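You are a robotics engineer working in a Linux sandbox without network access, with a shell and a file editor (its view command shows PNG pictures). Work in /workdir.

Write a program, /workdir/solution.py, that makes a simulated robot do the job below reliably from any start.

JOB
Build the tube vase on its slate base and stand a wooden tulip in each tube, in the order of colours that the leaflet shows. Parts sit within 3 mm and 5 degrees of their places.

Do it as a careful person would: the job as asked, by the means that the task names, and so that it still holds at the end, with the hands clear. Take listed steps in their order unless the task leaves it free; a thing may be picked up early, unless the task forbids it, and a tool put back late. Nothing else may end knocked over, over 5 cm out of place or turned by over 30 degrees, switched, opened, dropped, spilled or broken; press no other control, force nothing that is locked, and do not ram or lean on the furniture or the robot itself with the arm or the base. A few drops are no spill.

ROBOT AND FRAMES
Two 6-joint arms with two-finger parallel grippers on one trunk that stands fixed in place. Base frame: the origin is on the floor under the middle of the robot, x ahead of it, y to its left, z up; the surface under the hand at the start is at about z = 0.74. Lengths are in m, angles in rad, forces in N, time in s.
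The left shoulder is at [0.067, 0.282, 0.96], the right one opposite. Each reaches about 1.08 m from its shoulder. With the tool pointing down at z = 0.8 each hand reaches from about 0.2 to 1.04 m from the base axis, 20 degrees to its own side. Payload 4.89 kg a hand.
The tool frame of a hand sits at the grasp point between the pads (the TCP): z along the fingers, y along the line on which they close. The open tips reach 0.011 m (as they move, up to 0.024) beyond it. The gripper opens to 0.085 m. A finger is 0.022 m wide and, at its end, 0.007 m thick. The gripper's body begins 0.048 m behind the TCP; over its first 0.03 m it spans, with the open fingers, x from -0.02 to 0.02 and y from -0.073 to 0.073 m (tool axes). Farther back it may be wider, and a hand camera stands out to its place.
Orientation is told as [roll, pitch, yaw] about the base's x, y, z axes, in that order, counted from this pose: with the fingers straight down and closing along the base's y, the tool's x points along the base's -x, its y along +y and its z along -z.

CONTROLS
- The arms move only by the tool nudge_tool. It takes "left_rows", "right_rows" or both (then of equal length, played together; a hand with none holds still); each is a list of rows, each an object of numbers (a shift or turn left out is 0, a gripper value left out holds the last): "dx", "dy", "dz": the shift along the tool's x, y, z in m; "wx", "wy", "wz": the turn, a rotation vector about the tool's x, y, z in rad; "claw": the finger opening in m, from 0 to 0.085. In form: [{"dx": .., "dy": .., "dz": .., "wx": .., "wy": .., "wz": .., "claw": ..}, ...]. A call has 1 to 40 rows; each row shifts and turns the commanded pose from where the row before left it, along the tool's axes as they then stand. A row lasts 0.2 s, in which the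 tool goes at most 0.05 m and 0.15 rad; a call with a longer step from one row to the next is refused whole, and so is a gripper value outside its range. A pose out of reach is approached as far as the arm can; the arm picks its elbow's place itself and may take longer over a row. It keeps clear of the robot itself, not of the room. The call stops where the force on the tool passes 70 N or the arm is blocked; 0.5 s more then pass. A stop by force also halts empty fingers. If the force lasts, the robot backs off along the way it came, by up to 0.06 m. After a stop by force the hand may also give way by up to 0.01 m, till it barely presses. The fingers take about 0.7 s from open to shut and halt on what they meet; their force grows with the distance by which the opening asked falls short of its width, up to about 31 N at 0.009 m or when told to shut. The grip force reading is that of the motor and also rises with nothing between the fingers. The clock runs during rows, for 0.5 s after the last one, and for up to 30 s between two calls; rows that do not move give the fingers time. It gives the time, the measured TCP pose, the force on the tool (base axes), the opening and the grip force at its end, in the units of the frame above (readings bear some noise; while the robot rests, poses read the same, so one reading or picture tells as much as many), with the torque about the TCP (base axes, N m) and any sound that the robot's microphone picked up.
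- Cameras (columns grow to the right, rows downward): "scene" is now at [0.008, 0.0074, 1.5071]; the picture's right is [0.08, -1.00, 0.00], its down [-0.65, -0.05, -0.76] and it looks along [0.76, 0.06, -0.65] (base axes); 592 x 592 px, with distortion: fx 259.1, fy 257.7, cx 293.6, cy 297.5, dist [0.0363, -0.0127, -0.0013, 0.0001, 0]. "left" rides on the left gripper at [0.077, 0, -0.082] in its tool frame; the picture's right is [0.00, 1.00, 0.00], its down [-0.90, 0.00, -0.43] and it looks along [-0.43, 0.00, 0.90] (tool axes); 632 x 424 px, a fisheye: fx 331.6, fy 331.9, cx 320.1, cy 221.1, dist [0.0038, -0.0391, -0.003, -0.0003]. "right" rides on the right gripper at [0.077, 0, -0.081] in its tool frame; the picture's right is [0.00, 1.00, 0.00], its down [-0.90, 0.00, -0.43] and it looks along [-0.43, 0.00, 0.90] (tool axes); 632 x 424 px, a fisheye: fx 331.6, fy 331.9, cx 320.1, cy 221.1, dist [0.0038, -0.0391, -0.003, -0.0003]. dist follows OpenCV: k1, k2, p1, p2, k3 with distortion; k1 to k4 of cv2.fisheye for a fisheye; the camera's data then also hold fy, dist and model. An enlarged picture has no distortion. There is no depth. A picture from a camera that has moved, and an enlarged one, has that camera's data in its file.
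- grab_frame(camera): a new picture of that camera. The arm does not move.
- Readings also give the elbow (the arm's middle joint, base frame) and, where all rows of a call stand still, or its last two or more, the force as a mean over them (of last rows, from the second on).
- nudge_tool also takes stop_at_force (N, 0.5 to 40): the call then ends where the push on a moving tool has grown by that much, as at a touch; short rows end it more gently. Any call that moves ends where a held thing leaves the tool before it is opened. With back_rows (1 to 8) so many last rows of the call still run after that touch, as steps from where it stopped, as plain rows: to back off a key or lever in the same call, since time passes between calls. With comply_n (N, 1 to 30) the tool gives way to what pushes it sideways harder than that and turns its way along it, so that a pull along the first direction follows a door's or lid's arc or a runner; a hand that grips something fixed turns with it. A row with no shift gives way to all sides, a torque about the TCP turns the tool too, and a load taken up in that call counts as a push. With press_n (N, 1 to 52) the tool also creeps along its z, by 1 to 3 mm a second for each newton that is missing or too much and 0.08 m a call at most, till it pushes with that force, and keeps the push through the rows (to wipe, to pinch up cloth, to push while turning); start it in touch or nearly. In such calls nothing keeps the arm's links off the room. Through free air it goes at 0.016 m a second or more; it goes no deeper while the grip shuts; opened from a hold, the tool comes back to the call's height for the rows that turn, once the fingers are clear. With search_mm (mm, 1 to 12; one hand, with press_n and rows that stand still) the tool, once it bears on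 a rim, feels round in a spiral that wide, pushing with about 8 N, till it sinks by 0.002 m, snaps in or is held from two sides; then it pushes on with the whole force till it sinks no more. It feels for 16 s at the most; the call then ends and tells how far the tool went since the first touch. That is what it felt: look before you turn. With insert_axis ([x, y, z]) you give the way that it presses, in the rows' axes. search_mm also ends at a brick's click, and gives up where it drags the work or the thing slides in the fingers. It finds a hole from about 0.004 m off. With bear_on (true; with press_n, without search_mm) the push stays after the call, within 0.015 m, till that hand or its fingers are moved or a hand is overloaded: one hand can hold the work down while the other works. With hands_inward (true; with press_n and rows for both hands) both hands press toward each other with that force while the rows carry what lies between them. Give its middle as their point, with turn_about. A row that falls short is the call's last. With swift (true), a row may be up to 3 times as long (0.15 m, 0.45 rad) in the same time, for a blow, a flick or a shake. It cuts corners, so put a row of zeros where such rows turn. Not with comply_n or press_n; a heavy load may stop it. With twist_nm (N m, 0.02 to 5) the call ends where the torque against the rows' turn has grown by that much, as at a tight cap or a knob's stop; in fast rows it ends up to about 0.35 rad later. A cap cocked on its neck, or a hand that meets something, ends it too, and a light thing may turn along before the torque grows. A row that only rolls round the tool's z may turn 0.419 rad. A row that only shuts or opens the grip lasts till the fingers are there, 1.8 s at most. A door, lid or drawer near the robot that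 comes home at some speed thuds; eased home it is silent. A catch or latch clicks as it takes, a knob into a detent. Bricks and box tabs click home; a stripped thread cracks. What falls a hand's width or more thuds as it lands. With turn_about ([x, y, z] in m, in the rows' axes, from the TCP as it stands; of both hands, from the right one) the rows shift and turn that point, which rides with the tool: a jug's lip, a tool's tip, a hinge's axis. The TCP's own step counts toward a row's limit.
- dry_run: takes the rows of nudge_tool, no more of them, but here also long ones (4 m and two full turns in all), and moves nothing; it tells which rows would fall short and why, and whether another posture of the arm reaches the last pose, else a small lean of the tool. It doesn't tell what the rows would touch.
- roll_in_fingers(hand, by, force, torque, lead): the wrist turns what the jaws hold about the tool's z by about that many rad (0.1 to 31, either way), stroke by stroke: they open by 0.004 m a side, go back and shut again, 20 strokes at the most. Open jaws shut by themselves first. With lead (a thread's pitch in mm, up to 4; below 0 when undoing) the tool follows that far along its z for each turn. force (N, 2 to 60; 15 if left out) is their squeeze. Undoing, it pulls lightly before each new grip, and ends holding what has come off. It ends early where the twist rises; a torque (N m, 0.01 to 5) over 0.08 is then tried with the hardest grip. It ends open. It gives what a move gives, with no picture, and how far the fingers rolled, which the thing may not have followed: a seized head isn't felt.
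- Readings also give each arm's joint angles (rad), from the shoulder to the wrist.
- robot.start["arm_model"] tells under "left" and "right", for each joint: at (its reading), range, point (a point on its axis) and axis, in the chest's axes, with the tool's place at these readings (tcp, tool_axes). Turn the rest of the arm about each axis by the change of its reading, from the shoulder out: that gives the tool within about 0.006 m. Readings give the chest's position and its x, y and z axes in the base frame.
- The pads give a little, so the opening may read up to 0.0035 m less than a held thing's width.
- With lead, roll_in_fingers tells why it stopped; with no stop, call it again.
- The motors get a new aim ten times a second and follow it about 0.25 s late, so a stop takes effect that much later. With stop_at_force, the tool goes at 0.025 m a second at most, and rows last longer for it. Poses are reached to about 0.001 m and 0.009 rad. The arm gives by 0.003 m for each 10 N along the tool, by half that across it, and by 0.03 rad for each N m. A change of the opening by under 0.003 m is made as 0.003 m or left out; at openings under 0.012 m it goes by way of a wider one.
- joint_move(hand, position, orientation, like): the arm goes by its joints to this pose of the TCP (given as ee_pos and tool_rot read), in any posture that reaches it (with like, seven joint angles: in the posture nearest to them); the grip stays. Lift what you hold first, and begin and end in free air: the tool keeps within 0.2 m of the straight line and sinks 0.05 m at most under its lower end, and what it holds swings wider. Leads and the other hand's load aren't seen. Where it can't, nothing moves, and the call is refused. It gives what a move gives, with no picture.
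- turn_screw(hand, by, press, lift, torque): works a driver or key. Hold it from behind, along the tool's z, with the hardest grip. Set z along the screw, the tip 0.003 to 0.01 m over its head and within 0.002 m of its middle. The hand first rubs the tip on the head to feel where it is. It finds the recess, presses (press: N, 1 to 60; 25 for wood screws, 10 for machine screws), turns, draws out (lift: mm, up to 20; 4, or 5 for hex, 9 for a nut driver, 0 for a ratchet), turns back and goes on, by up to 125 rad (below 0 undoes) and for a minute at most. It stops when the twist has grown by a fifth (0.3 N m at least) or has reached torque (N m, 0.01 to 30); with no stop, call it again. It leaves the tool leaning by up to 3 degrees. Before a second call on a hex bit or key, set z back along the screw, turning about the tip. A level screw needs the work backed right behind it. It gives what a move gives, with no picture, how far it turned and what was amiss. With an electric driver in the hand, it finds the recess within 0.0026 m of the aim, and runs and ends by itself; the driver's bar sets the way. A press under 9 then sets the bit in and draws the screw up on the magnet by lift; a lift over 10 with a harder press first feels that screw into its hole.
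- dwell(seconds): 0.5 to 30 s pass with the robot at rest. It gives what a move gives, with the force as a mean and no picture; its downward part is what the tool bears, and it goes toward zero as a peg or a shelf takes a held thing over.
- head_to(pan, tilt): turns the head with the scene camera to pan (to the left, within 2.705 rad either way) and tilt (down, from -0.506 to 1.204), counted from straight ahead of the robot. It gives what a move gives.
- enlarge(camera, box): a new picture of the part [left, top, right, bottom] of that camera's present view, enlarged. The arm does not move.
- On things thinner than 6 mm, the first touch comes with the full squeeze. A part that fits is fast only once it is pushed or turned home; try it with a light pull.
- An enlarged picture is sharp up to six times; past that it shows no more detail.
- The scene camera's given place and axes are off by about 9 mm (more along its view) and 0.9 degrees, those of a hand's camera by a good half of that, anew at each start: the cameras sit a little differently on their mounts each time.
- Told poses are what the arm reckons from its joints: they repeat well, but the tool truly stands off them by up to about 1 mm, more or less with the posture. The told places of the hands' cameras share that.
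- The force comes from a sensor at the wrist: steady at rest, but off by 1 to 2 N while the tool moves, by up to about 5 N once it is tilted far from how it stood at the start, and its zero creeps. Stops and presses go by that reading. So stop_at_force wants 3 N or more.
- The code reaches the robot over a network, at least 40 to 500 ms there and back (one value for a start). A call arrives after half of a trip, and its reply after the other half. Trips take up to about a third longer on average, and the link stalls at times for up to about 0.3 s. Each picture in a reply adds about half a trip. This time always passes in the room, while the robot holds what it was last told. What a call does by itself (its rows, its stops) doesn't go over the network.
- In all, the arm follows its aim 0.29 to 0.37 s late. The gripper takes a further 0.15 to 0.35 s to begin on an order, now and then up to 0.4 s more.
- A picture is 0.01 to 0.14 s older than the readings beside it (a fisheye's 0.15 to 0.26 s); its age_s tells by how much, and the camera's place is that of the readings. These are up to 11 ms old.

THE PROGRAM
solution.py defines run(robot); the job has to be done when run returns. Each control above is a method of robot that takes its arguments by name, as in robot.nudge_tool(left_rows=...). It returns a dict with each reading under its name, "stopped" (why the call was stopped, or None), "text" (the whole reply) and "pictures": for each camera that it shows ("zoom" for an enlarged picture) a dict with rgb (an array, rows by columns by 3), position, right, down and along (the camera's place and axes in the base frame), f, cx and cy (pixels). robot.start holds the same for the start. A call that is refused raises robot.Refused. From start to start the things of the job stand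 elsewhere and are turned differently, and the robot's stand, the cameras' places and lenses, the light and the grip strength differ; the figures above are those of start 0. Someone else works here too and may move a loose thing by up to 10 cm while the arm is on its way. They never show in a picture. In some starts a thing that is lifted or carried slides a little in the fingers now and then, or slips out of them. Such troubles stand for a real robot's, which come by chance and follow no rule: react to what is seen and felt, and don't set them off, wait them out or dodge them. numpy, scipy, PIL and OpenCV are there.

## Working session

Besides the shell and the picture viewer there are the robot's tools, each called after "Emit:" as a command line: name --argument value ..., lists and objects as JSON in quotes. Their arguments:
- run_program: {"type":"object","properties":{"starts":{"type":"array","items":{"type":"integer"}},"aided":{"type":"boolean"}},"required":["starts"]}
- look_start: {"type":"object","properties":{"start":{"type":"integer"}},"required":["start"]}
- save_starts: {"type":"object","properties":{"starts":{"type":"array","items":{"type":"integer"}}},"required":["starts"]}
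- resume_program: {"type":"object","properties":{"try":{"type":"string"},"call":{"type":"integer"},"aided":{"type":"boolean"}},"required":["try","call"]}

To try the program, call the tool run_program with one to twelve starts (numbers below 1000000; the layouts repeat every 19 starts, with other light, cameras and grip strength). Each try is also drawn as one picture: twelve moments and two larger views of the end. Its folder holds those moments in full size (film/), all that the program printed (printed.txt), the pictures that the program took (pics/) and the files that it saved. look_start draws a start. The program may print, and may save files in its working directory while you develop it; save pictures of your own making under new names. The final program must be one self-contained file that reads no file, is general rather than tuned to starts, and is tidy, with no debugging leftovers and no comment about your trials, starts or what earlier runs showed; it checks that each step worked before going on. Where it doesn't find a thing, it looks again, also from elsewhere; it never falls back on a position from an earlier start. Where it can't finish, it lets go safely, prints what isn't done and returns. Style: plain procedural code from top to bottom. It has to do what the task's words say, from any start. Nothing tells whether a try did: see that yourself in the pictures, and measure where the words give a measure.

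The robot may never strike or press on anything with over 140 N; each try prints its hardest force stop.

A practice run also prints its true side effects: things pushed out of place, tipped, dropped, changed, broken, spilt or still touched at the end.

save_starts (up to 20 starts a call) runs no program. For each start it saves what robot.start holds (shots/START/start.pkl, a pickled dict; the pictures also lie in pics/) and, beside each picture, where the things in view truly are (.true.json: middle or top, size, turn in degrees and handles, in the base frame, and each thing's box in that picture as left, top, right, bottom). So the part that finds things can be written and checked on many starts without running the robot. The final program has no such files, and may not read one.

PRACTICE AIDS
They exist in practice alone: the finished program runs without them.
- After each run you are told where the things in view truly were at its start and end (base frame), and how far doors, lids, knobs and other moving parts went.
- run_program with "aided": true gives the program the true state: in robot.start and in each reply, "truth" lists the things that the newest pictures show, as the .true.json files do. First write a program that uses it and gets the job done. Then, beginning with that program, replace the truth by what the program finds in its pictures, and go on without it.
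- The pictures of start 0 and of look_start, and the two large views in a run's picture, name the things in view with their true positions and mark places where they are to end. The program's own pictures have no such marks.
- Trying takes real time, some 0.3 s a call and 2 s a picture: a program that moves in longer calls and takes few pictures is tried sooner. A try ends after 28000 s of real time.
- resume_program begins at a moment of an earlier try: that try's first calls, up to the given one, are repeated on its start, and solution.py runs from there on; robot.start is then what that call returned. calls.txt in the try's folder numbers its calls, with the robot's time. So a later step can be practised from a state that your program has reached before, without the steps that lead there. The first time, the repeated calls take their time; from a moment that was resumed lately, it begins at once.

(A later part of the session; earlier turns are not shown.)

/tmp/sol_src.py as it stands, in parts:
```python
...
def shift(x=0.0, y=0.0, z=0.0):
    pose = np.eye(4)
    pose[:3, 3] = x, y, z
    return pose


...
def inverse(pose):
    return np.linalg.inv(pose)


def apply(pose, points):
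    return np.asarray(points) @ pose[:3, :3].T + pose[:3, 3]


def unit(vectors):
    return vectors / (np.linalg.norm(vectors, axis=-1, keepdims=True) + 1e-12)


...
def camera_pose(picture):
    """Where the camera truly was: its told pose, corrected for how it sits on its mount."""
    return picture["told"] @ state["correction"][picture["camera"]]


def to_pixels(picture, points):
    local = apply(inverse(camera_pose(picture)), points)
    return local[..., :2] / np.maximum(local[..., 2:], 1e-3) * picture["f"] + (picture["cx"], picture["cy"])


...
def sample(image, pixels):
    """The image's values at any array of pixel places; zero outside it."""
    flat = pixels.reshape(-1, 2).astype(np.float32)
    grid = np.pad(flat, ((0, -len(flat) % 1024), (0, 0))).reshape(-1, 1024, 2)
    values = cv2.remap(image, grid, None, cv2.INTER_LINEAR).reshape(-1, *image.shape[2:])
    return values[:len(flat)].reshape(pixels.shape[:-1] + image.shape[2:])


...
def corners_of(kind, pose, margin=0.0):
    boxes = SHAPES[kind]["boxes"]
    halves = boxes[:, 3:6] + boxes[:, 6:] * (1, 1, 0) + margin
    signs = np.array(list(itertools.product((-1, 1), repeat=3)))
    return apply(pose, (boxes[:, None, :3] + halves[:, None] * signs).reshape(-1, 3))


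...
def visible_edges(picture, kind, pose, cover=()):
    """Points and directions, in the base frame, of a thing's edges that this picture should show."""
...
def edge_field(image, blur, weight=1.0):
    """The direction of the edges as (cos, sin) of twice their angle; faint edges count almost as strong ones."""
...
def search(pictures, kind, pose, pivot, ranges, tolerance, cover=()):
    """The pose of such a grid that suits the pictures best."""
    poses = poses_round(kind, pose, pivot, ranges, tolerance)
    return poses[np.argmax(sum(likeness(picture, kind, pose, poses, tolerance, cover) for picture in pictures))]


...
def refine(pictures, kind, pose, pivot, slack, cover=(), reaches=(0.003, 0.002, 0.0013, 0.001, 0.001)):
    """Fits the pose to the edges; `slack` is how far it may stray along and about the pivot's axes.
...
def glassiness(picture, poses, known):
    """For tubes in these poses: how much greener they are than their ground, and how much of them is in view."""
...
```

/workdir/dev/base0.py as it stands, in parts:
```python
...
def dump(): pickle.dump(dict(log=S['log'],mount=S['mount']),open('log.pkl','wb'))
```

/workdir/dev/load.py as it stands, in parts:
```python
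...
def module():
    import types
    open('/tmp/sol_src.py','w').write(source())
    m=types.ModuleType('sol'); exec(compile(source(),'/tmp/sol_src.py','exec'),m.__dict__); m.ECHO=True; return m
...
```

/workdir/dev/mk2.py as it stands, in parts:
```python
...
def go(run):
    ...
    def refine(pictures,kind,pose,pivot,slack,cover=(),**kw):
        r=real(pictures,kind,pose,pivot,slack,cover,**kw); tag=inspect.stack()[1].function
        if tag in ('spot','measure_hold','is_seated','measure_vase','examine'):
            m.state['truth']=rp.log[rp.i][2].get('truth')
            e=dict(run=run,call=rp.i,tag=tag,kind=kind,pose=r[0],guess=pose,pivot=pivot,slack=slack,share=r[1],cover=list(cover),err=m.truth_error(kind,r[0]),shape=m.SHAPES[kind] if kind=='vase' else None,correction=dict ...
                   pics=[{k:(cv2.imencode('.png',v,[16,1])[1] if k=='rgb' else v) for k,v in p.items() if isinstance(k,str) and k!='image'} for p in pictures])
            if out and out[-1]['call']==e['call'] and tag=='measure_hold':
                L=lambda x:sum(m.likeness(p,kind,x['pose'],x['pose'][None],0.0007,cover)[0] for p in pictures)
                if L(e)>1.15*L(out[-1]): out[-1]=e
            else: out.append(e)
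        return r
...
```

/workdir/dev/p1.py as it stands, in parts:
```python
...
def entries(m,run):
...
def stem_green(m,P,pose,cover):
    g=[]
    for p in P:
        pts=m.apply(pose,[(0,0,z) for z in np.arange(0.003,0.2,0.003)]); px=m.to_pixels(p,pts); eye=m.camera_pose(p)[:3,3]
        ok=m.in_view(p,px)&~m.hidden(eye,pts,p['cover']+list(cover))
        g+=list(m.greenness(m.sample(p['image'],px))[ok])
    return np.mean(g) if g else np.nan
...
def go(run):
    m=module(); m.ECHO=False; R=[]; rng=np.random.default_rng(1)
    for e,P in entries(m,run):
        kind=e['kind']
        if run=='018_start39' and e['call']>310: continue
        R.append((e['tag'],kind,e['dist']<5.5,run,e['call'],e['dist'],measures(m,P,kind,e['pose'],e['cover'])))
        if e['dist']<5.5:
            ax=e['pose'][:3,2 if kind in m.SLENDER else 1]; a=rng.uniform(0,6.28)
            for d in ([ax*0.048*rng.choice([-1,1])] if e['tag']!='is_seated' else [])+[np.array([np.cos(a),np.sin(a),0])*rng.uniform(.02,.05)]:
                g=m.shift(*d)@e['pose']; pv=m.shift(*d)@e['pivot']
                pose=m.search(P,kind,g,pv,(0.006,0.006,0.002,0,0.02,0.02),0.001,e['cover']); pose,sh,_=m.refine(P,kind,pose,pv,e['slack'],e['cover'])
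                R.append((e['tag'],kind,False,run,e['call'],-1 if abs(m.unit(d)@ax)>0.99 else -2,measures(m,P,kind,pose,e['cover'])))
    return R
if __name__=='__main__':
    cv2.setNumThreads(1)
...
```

```bash
cd /workdir/dev && cat > p2.py <<'E'
from p1 import *
def sections(m,P,kind,pose,cover,tol):
    """[picture, section] mean match and counts"""
    ax=2 if kind in m.SLENDER else 1; c=m.corners_of(kind,np.eye(4))[:,ax]; out=np.full((len(P),4),np.nan); cnt=np.zeros((len(P),4))
    for i,p in enumerate(P):
        pts,dirs=m.visible_edges(p,kind,pose,cover)
        if len(pts)<10: continue
        dist=np.median(m.apply(m.inverse(m.camera_pose(p)),pts)[:,2]); blur=round(max(0.8,tol*p['f']/dist)*2)/2
        if ('field',blur) not in p: p['field',blur]=m.edge_field(p['image'],blur)
        px=m.to_pixels(p,pts); x,y=m.unit(m.to_pixels(p,pts+1e-4*dirs)-px).T
        f=m.sample(p['field',blur],px); L=f[:,0]*(x*x-y*y)+f[:,1]*2*x*y
        u=(m.apply(m.inverse(pose),pts)[:,ax]-c.min())/(c.max()-c.min())
        for j,s in enumerate((u<0.18,(u>=0.18)&(u<=0.8),u>0.8)):
            cnt[i,j]=s.sum()
            if s.sum()>=15: out[i,j]=L[s].mean()
        if kind=='tulip': out[i,3]=stem_green(m,[p],pose,cover); cnt[i,3]=cnt[i,1]
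        if kind=='tube': g,s=m.glassiness(p,pose[None],[]); out[i,3]=g[0]/max(s[0],0.3); cnt[i,3]=cnt[i,1]
    return out,cnt
def go(run):
    m=module(); m.ECHO=False; R=[]; rng=np.random.default_rng(1)
    for e,P in entries(m,run):
        kind=e['kind']
        if run=='018_start39' and e['call']>310: continue
        R.append((e['tag'],kind,'true' if e['dist']<6.5 else 'real',run,e['call'],*sections(m,P,kind,e['pose'],e['cover'],0.001)))
        if e['dist']<6.5:
            ax=e['pose'][:3,2 if kind in m.SLENDER else 1]; a=rng.uniform(0,6.28)
            for nm,d in ([('along',ax*0.048*rng.choice([-1,1]))] if abs(ax[2])<0.5 or e['tag']=='measure_hold' else [])+[('aside',np.array([np.cos(a),np.sin(a),0])*rng.uniform(.03,.08))]:
                g=m.shift(*d)@e['pose']; pv=m.shift(*d)@e['pivot']
                pose=m.search(P,kind,g,pv,(0.006,0.006,0.002,0,0.02,0.02),0.001,e['cover']); pose,sh,_=m.refine(P,kind,pose,pv,e['slack'],e['cover'])
                R.append((e['tag'],kind,nm,run,e['call'],*sections(m,P,kind,pose,e['cover'],0.001)))
    return R
if __name__=='__main__':
    cv2.setNumThreads(1)
    R=sum(mp.Pool(2).map(go,sys.argv[1:]),[]); pickle.dump(R,open('/tmp/p2.pkl','wb'))
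E
cat > p3.py <<'E'
import pickle,numpy as np,warnings
warnings.simplefilter('ignore'); np.set_printoptions(precision=2,suppress=True,linewidth=200)
R=pickle.load(open('/tmp/p2.pkl','rb'))
def pooled(r):
    o,c=r[5],r[6]; w=np.where(np.isnan(o),0,c); return np.nansum(o*w,0)/w.sum(0)
for key in sorted({(r[1].split()[-1],r[0]) for r in R}):
    print(*key)
    for cl in ('true','real','along','aside'):
        S=[r for r in R if (r[1].split()[-1],r[0])==key and r[2]==cl]
        if not S: continue
        A=np.array([pooled(r) for r in S]); q=(0,10,50) if cl=='true' else (50,90,100)
        print('   %-5s n=%2d'%(cl,len(S)),'  '.join('%s%s'%(n,np.nanpercentile(v,q)) for n,v in (('lo',A[:,0]),('mid',A[:,1]),('hi',A[:,2]),('min',np.nanmin(A[:,:3],1)),('col',A[:,3])) if not np.isnan(v).all()))
E
OMP_NUM_THREADS=1 timeout 570 python p2.py 018_start0 018_start39 018_start44 018_start80; python p3.py
```

```text
block spot
   true  n= 1 lo[0.37 0.37 0.37]  mid[0.36 0.36 0.36]  hi[0.32 0.32 0.32]  min[0.32 0.32 0.32]
   along n= 1 lo[0.02 0.02 0.02]  mid[0.36 0.36 0.36]  hi[0.18 0.18 0.18]  min[0.02 0.02 0.02]
   aside n= 1 lo[0.11 0.11 0.11]  mid[0.01 0.01 0.01]  hi[0.09 0.09 0.09]  min[0.01 0.01 0.01]
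rail examine
   true  n= 1 lo[0.41 0.41 0.41]  mid[0.41 0.41 0.41]  hi[0.4 0.4 0.4]  min[0.4 0.4 0.4]
   along n= 1 lo[0.17 0.17 0.17]  mid[0.38 0.38 0.38]  hi[0.03 0.03 0.03]  min[0.03 0.03 0.03]
   aside n= 1 lo[-0.02 -0.02 -0.02]  mid[0.04 0.04 0.04]  hi[0.03 0.03 0.03]  min[-0.02 -0.02 -0.02]
rail is_seated
   true  n=12 lo[0.26 0.26 0.3 ]  mid[0.23 0.24 0.3 ]  hi[0.22 0.24 0.3 ]  min[0.22 0.23 0.28]
   along n=12 lo[0.11 0.22 0.22]  mid[0.3  0.41 0.42]  hi[0.04 0.2  0.21]  min[0.04 0.05 0.07]
   aside n=12 lo[0.03 0.2  0.22]  mid[0.05 0.33 0.35]  hi[0.03 0.13 0.16]  min[0.02 0.04 0.04]
rail measure_hold
   true  n=20 lo[0.2  0.23 0.29]  mid[0.29 0.3  0.33]  hi[0.22 0.27 0.32]  min[0.2  0.22 0.28]
   real  n= 7 lo[0.01 0.06 0.1 ]  mid[0.18 0.22 0.23]  hi[0.17 0.21 0.21]  min[-0.    0.02  0.03]
   along n=20 lo[0.11 0.19 0.21]  mid[0.32 0.37 0.41]  hi[0.06 0.24 0.25]  min[0.02 0.04 0.12]
   aside n=20 lo[0.02 0.15 0.2 ]  mid[0.05 0.2  0.31]  hi[0.05 0.08 0.11]  min[0.02 0.07 0.11]
rail spot
   true  n=16 lo[0.28 0.32 0.35]  mid[0.35 0.38 0.41]  hi[0.36 0.36 0.42]  min[0.28 0.32 0.36]
   real  n= 2 lo[-0. -0. -0.]  mid[0.2  0.29 0.32]  hi[0.16 0.22 0.23]  min[-0. -0. -0.]
   along n=16 lo[0.16 0.2  0.27]  mid[0.38 0.44 0.45]  hi[0.22 0.27 0.28]  min[0.17 0.22 0.27]
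   aside n=16 lo[0.03 0.05 0.14]  mid[0.04 0.16 0.2 ]  hi[0.04 0.15 0.19]  min[0.   0.07 0.14]
tube is_seated
   true  n=30 mid[0.13 0.17 0.2 ]  hi[0.11 0.13 0.16]  min[0.11 0.13 0.16]  col[0.45 0.5  0.55]
   aside n=30 lo[0.03 0.05 0.05]  mid[0.03 0.11 0.15]  hi[0.03 0.06 0.15]  min[0.01 0.05 0.15]  col[-0.03  0.24  0.61]
tube measure_hold
   true  n=45 lo[0.15 0.17 0.19]  mid[0.1  0.1  0.14]  hi[0.07 0.08 0.12]  min[0.07 0.08 0.11]  col[0.24 0.3  0.82]
   along n=45 lo[0.05 0.19 0.2 ]  mid[0.1  0.17 0.18]  hi[0.03 0.12 0.25]  min[0.02 0.12 0.25]  col[0.57 0.7  0.78]
   aside n=45 lo[0.04 0.08 0.1 ]  mid[0.03 0.06 0.08]  hi[0.02 0.11 0.37]  min[0.01 0.06 0.09]  col[-0.    0.31  0.41]
tube spot
   true  n=35 lo[0.08 0.14 0.18]  mid[0.09 0.13 0.21]  hi[0.12 0.14 0.19]  min[0.08 0.11 0.16]  col[0.5  0.73 0.97]
   aside n=35 lo[0.02 0.06 0.08]  mid[0.01 0.1  0.14]  hi[0.03 0.07 0.15]  min[0.   0.04 0.08]  col[0.   0.32 0.72]
tulip is_seated
   true  n=28 lo[-0.01  0.03  0.08]  mid[0.13 0.15 0.17]  hi[0.08 0.15 0.23]  min[-0.01  0.06  0.16]  col[0.56 0.64 0.8 ]
   real  n= 2 mid[0.04 0.06 0.06]  hi[0.1  0.11 0.11]  min[0.04 0.06 0.06]  col[0.17 0.18 0.19]
   aside n=28 lo[0.01 0.06 0.07]  mid[0.04 0.08 0.12]  hi[0.05 0.12 0.26]  min[0.02 0.05 0.12]  col[0.11 0.32 0.67]
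tulip measure_hold
   true  n=42 lo[0.04 0.13 0.17]  mid[0.13 0.16 0.22]  hi[0.1  0.2  0.34]  min[0.04 0.12 0.17]  col[0.58 0.65 0.8 ]
   real  n= 5 lo[-0.    0.06  0.07]  mid[0.02 0.05 0.07]  hi[0.11 0.17 0.2 ]  min[-0.02  0.02  0.02]  col[0.24 0.35 0.37]
   along n=42 lo[0.08 0.11 0.12]  mid[0.15 0.24 0.28]  hi[0.01 0.07 0.15]  min[0.   0.05 0.13]  col[0.61 0.82 0.85]
   aside n=42 lo[0.04 0.11 0.15]  mid[0.02 0.09 0.17]  hi[0.06 0.18 0.26]  min[0.01 0.04 0.11]  col[0.12 0.26 0.47]
tulip spot
   true  n=35 lo[0.08 0.1  0.16]  mid[0.15 0.16 0.18]  hi[0.12 0.14 0.2 ]  min[0.08 0.1  0.15]  col[0.98 0.98 1.  ]
   along n=35 lo[0.1  0.13 0.14]  mid[0.15 0.21 0.22]  hi[0.02 0.09 0.12]  min[0.02 0.12 0.13]  col[0.86 1.   1.  ]
   aside n=35 lo[0.03 0.13 0.16]  mid[0.04 0.15 0.2 ]  hi[0.04 0.09 0.13]  min[0.02 0.09 0.12]  col[0.01 0.89 0.98]
upright is_seated
   true  n=14 lo[0.27 0.29 0.32]  mid[0.27 0.28 0.29]  hi[0.13 0.15 0.21]  min[0.13 0.15 0.21]
   aside n=14 lo[0.   0.05 0.08]  mid[0.02 0.06 0.13]  hi[0.03 0.05 0.05]  min[-0.    0.03  0.05]
upright measure_hold
   true  n=25 lo[0.32 0.34 0.37]  mid[0.27 0.31 0.35]  hi[0.09 0.18 0.23]  min[0.09 0.18 0.23]
   along n=25 lo[0.15 0.17 0.2 ]  mid[0.13 0.16 0.19]  hi[0.1  0.16 0.17]  min[0.12 0.15 0.16]
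   aside n=25 lo[0.03 0.09 0.2 ]  mid[0.04 0.08 0.11]  hi[0.03 0.08 0.12]  min[0.01 0.04 0.08]
upright spot
   true  n=16 lo[0.12 0.22 0.25]  mid[0.18 0.24 0.3 ]  hi[0.2  0.21 0.24]  min[0.12 0.2  0.23]
   aside n=16 lo[0.01 0.07 0.15]  mid[0.03 0.07 0.12]  hi[0.05 0.08 0.11]  min[0.01 0.07 0.11]
vase measure_vase
   true  n=48 lo[0.15 0.19 0.3 ]  mid[0.12 0.23 0.3 ]  hi[0.03 0.2  0.27]  min[0.03 0.19 0.26]
   along n=48 lo[0.08 0.11 0.37]  mid[0.28 0.34 0.41]  hi[0.04 0.14 0.2 ]  min[0.02 0.07 0.12]
   aside n=48 lo[0.02 0.09 0.14]  mid[0.04 0.17 0.26]  hi[0.03 0.1  0.15]  min[0.02 0.04 0.08]
vase spot
   true  n= 1 lo[0.28 0.28 0.28]  mid[0.19 0.19 0.19]  hi[0.06 0.06 0.06]  min[0.06 0.06 0.06]
   along n= 1 lo[0.04 0.04 0.04]  mid[0.16 0.16 0.16]  hi[0.03 0.03 0.03]  min[0.03 0.03 0.03]
   aside n= 1 lo[0.01 0.01 0.01]  mid[0.04 0.04 0.04]  hi[0. 0. 0.]  min[0. 0. 0.]
```

```bash
cd /workdir && wc -l src/*.py && cat src/10_head.py src/20_shapes.py
```

```text
   76 src/10_head.py
  105 src/20_shapes.py
  271 src/30_vision.py
  280 src/40_motion.py
  143 src/50_survey.py
  134 src/55_finders.py
  136 src/57_seek.py
  191 src/58_stock.py
  133 src/60_plan.py
  246 src/70_handle.py
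  130 src/80_run.py
 1845 total
"""Builds the tube vase on its slate base and stands a tulip in each tube.

Poses are 4 x 4 matrices in the robot's base frame, lengths are in metres. Every part is
found by matching the edges of its shape to enlarged pictures; every move is checked against
the arm's reach and against the parts found so far.
"""
import itertools

import cv2
import numpy as np
from scipy.optimize import least_squares, linear_sum_assignment
from scipy.spatial.transform import Rotation

HANDS = ("left", "right")
CAMERAS = ("scene", *HANDS)
OTHER = {"left": "right", "right": "left"}
SIDE = {"left": 1.0, "right": -1.0}
DOWN = np.diag([-1.0, 1.0, -1.0, 1.0])      # the tool's axes with the fingers straight down

state = {}      # the robot, its last readings, and all that is known of cameras and things


class Trouble(Exception):
    """A step did not work; the text says what was seen or felt."""


# ---------------------------------------------------------------------------------------------
# Frames
# ---------------------------------------------------------------------------------------------

def shift(x=0.0, y=0.0, z=0.0):
    pose = np.eye(4)
    pose[:3, 3] = x, y, z
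    return pose


def turn(x=0.0, y=0.0, z=0.0):
    """The turn by the rotation vector (x, y, z)."""
    pose = np.eye(4)
    pose[:3, :3] = cv2.Rodrigues(np.array([x, y, z], float))[0]
    return pose


def step_of(twist):
    return shift(*twist[:3]) @ turn(*twist[3:])


def twist_of(pose):
    return np.r_[pose[:3, 3], Rotation.from_matrix(pose[:3, :3]).as_rotvec()]


def inverse(pose):
    return np.linalg.inv(pose)


def apply(pose, points):
    return np.asarray(points) @ pose[:3, :3].T + pose[:3, 3]


def unit(vectors):
    return vectors / (np.linalg.norm(vectors, axis=-1, keepdims=True) + 1e-12)


def yaw_of(pose):
    return np.arctan2(pose[1, 0], pose[0, 0])


def apart(first, second):
    return np.linalg.norm(first[:3, 3] - second[:3, 3])


def leaning(heading, lean, spin=0.0):
    """Tool axes that point `lean` off straight down toward `heading`, spun about the fingers."""
    return turn(z=heading) @ turn(y=-lean) @ turn(z=spin - heading) @ DOWN


# ---------------------------------------------------------------------------------------------
# The parts of the kit
#
# "edges" holds points on a part's edges with their directions. "boxes" holds its bulk, each as
# middle, half sizes and the radius by which it is rounded in plan. A round part has a "profile"
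# of (radius, z) pairs, because its outline depends on where it is seen from.
# ---------------------------------------------------------------------------------------------

HOLES = 0.048 * np.arange(2, -3, -1)        # along slate and rails, from left to right
SLOT = 0.134                                # from the middle to each slot
SLATE_HEIGHT, RAIL_HEIGHT, BLOCK_HEIGHT = 0.024, 0.012, 0.032
TENON, LOWER_STEP, UPPER_STEP, UPRIGHT_TOP = 0.013, 0.036, 0.096, 0.114
TUBE_RADIUS, BORE, TUBE_LENGTH, TUBE_FLOOR, SOCKET_DEPTH = 0.012, 0.01, 0.138, 0.003, 0.006
STEM_RADIUS, LEAF_FOOT, HEAD_RADIUS, HEAD_MIDDLE = 0.0035, 0.146, 0.0152, 0.224
HEAD = ((0.006, 0.2015), (0.0095, 0.204), (0.0122, 0.209), (0.0142, 0.216), (HEAD_RADIUS, HEAD_MIDDLE), (0.0145, 0.233), (0.013, 0.241))
LEAFLET_LEAN, STRIP, DOT_PITCH = 0.5, (0.151, 0.064), 0.014


def line(start, end, spacing=0.003, trim=0.002):
    start, end = np.array(start, float), np.array(end, float)
    length = np.linalg.norm(end - start)
    along = np.linspace(trim, length - trim, max(2, int(length / spacing)))
    direction = np.tile((end - start) / length, (len(along), 1))
    return np.hstack([start + along[:, None] * direction, direction])


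def ring(x, y, z, radius, count=24):
    cos, sin = np.cos(np.arange(count) * 2 * np.pi / count), np.sin(np.arange(count) * 2 * np.pi / count)
    return np.c_[x + radius * cos, y + radius * sin, np.full(count, z), -sin, cos, np.zeros(count)]


def oblong(x, y, z, width, length, spacing=0.003, trim=0.002):
    corners = [(x + a * width / 2, y + b * length / 2, z) for a, b in ((-1, -1), (1, -1), (1, 1), (-1, 1))]
    return np.vstack([line(corners[i - 1], corners[i], spacing, trim) for i in range(4)])


def plate_shape(width, length, height, marks):
    """A flat part, long along y, with its origin in the middle of its underside."""
    rims = [oblong(0, 0, z, width, length, 0.004, 0.004) for z in (0.0, height)]
    return {"edges": np.vstack(rims + marks), "height": height,
            "boxes": np.array([[0, 0, height / 2, width / 2, length / 2, height / 2, 0]])}


def pierced_shape(width, length, height, slot_width):
    holes = [ring(0, y, height, 0.013) for y in HOLES]
    slots = [oblong(0, y, height, slot_width + 0.0015, 0.0135) for y in (-SLOT, SLOT)]
    return plate_shape(width, length, height, holes + slots)


def upright_shape():
    """The stepped board, wide along x, with its origin in the middle of its lowest shoulder."""
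    edges, boxes = [], []
    for half, low, high, cut in ((0.019, -TENON, 0.0, 0.003), (0.029, 0.0, LOWER_STEP, 0.0),
                                 (0.019, LOWER_STEP, UPPER_STEP, 0.002), (0.010, UPPER_STEP, UPRIGHT_TOP, 0.003)):
        boxes.append([0, 0, (low + high) / 2, half, 0.006, (high - low) / 2, 0])
        bottom, top = (low + cut, high) if low < 0 else (low, high - cut)
        for x, y in itertools.product((-half, half), (-0.006, 0.006)):
            edges.append(line((x, y, bottom), (x, y, top), 0.002, 0.001))
    for inner, outer, z in ((0.0, 0.017, -TENON), (0.02, 0.029, 0.0), (0.02, 0.029, LOWER_STEP),
                            (0.011, 0.018, UPPER_STEP), (0.0, 0.0085, UPRIGHT_TOP)):
        half = 0.006 if 0 <= z <= LOWER_STEP else 0.005
        for side in (-1, 1):
            edges.append(line((side * outer, -half, z), (side * outer, half, z), 0.0015, 0.001))
            edges += [line((side * inner, y, z), (side * outer, y, z), 0.0015, 0.001) for y in (-half, half)]
    return {"edges": np.vstack(edges), "boxes": np.array(boxes)}


def on_leaflet(right, up):
    """A place on the printed sheet, in the frame of the leaflet's foot."""
    return np.array([up * np.sin(LEAFLET_LEAN), -right, up * np.cos(LEAFLET_LEAN)])


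def leaflet_shape():
    """The sheet's rim, the grid of its eight panels, and the strip that shows the vase from above."""
    ends = [((-0.21, up), (0.21, up)) for up in (0.0, 0.297)] + [((right, 0.0), (right, 0.297)) for right in (-0.21, 0.21)]
    ends += [((-0.2, up), (0.2, up)) for up in (0.139, 0.268)] + [((right, 0.008), (right, 0.268)) for right in (-0.1, 0.0, 0.1)]
    edges = [line(on_leaflet(*a), on_leaflet(*b), 0.008) for a, b in ends]
    strip = [on_leaflet(STRIP[0] + a * 0.0455, STRIP[1] + b * 0.013) for a, b in ((-1, -1), (1, -1), (1, 1), (-1, 1))]
    edges += [line(strip[i - 1], strip[i], 0.002) for i in range(4)]
    boxes = [[*on_leaflet(0, up) + (0.03, 0, 0), 0.042, 0.21, 0.019, 0] for up in np.arange(0.02, 0.29, 0.037)]
    return {"edges": np.vstack(edges), "boxes": np.array(boxes), "clear": True}


BLOCK_HOLES = [(0.041, y) for y in HOLES]
BLOCK_SLOTS = [(-0.032, 0.06), (-0.032, -0.02)]

SHAPES = {
    "slate": pierced_shape(0.09, 0.312, SLATE_HEIGHT, 0.04),
    "wide rail": pierced_shape(0.056, 0.308, RAIL_HEIGHT, 0.038),
    "narrow rail": pierced_shape(0.042, 0.308, RAIL_HEIGHT, 0.02),
    "block": plate_shape(0.136, 0.24, BLOCK_HEIGHT, [ring(x, y, BLOCK_HEIGHT, 0.013) for x, y in BLOCK_HOLES]),
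    "upright": upright_shape(),
    "leaflet": leaflet_shape(),
    "tube": {"edges": np.vstack([ring(0, 0, z, radius, 36) for radius, z in
                                 ((0.0113, 0.001), (BORE, TUBE_FLOOR), (BORE, TUBE_LENGTH), (TUBE_RADIUS, TUBE_LENGTH))]),
             "profile": [((TUBE_RADIUS, 0.003), (TUBE_RADIUS, TUBE_LENGTH), 0.005), ((BORE, 0.005), (BORE, TUBE_LENGTH), 0.012)],
             "boxes": np.array([[0, 0, TUBE_LENGTH / 2, 0, 0, TUBE_LENGTH / 2, TUBE_RADIUS]]), "clear": True},
    "tulip": {"edges": ring(0, 0, 0.0005, STEM_RADIUS - 0.0003, 16),
              "profile": [((STEM_RADIUS, 0.002), (STEM_RADIUS, 0.2), 0.004), *((low, high, 0.0012) for low, high in zip(HEAD, HEAD[1:]))],
              "boxes": np.array([[0, 0, 0.1, 0, 0, 0.1, STEM_RADIUS], [0, 0, 0.225, 0, 0, 0.024, 0.016]])},
    "rest": {"boxes": np.array([[0, 0, 0.004, 0.112, 0.127, 0.004, 0], [-0.076, 0, 0.016, 0.005, 0.127, 0.016, 0],
                                [0.098, 0, 0.011, 0.005, 0.127, 0.011, 0]])},
}
```

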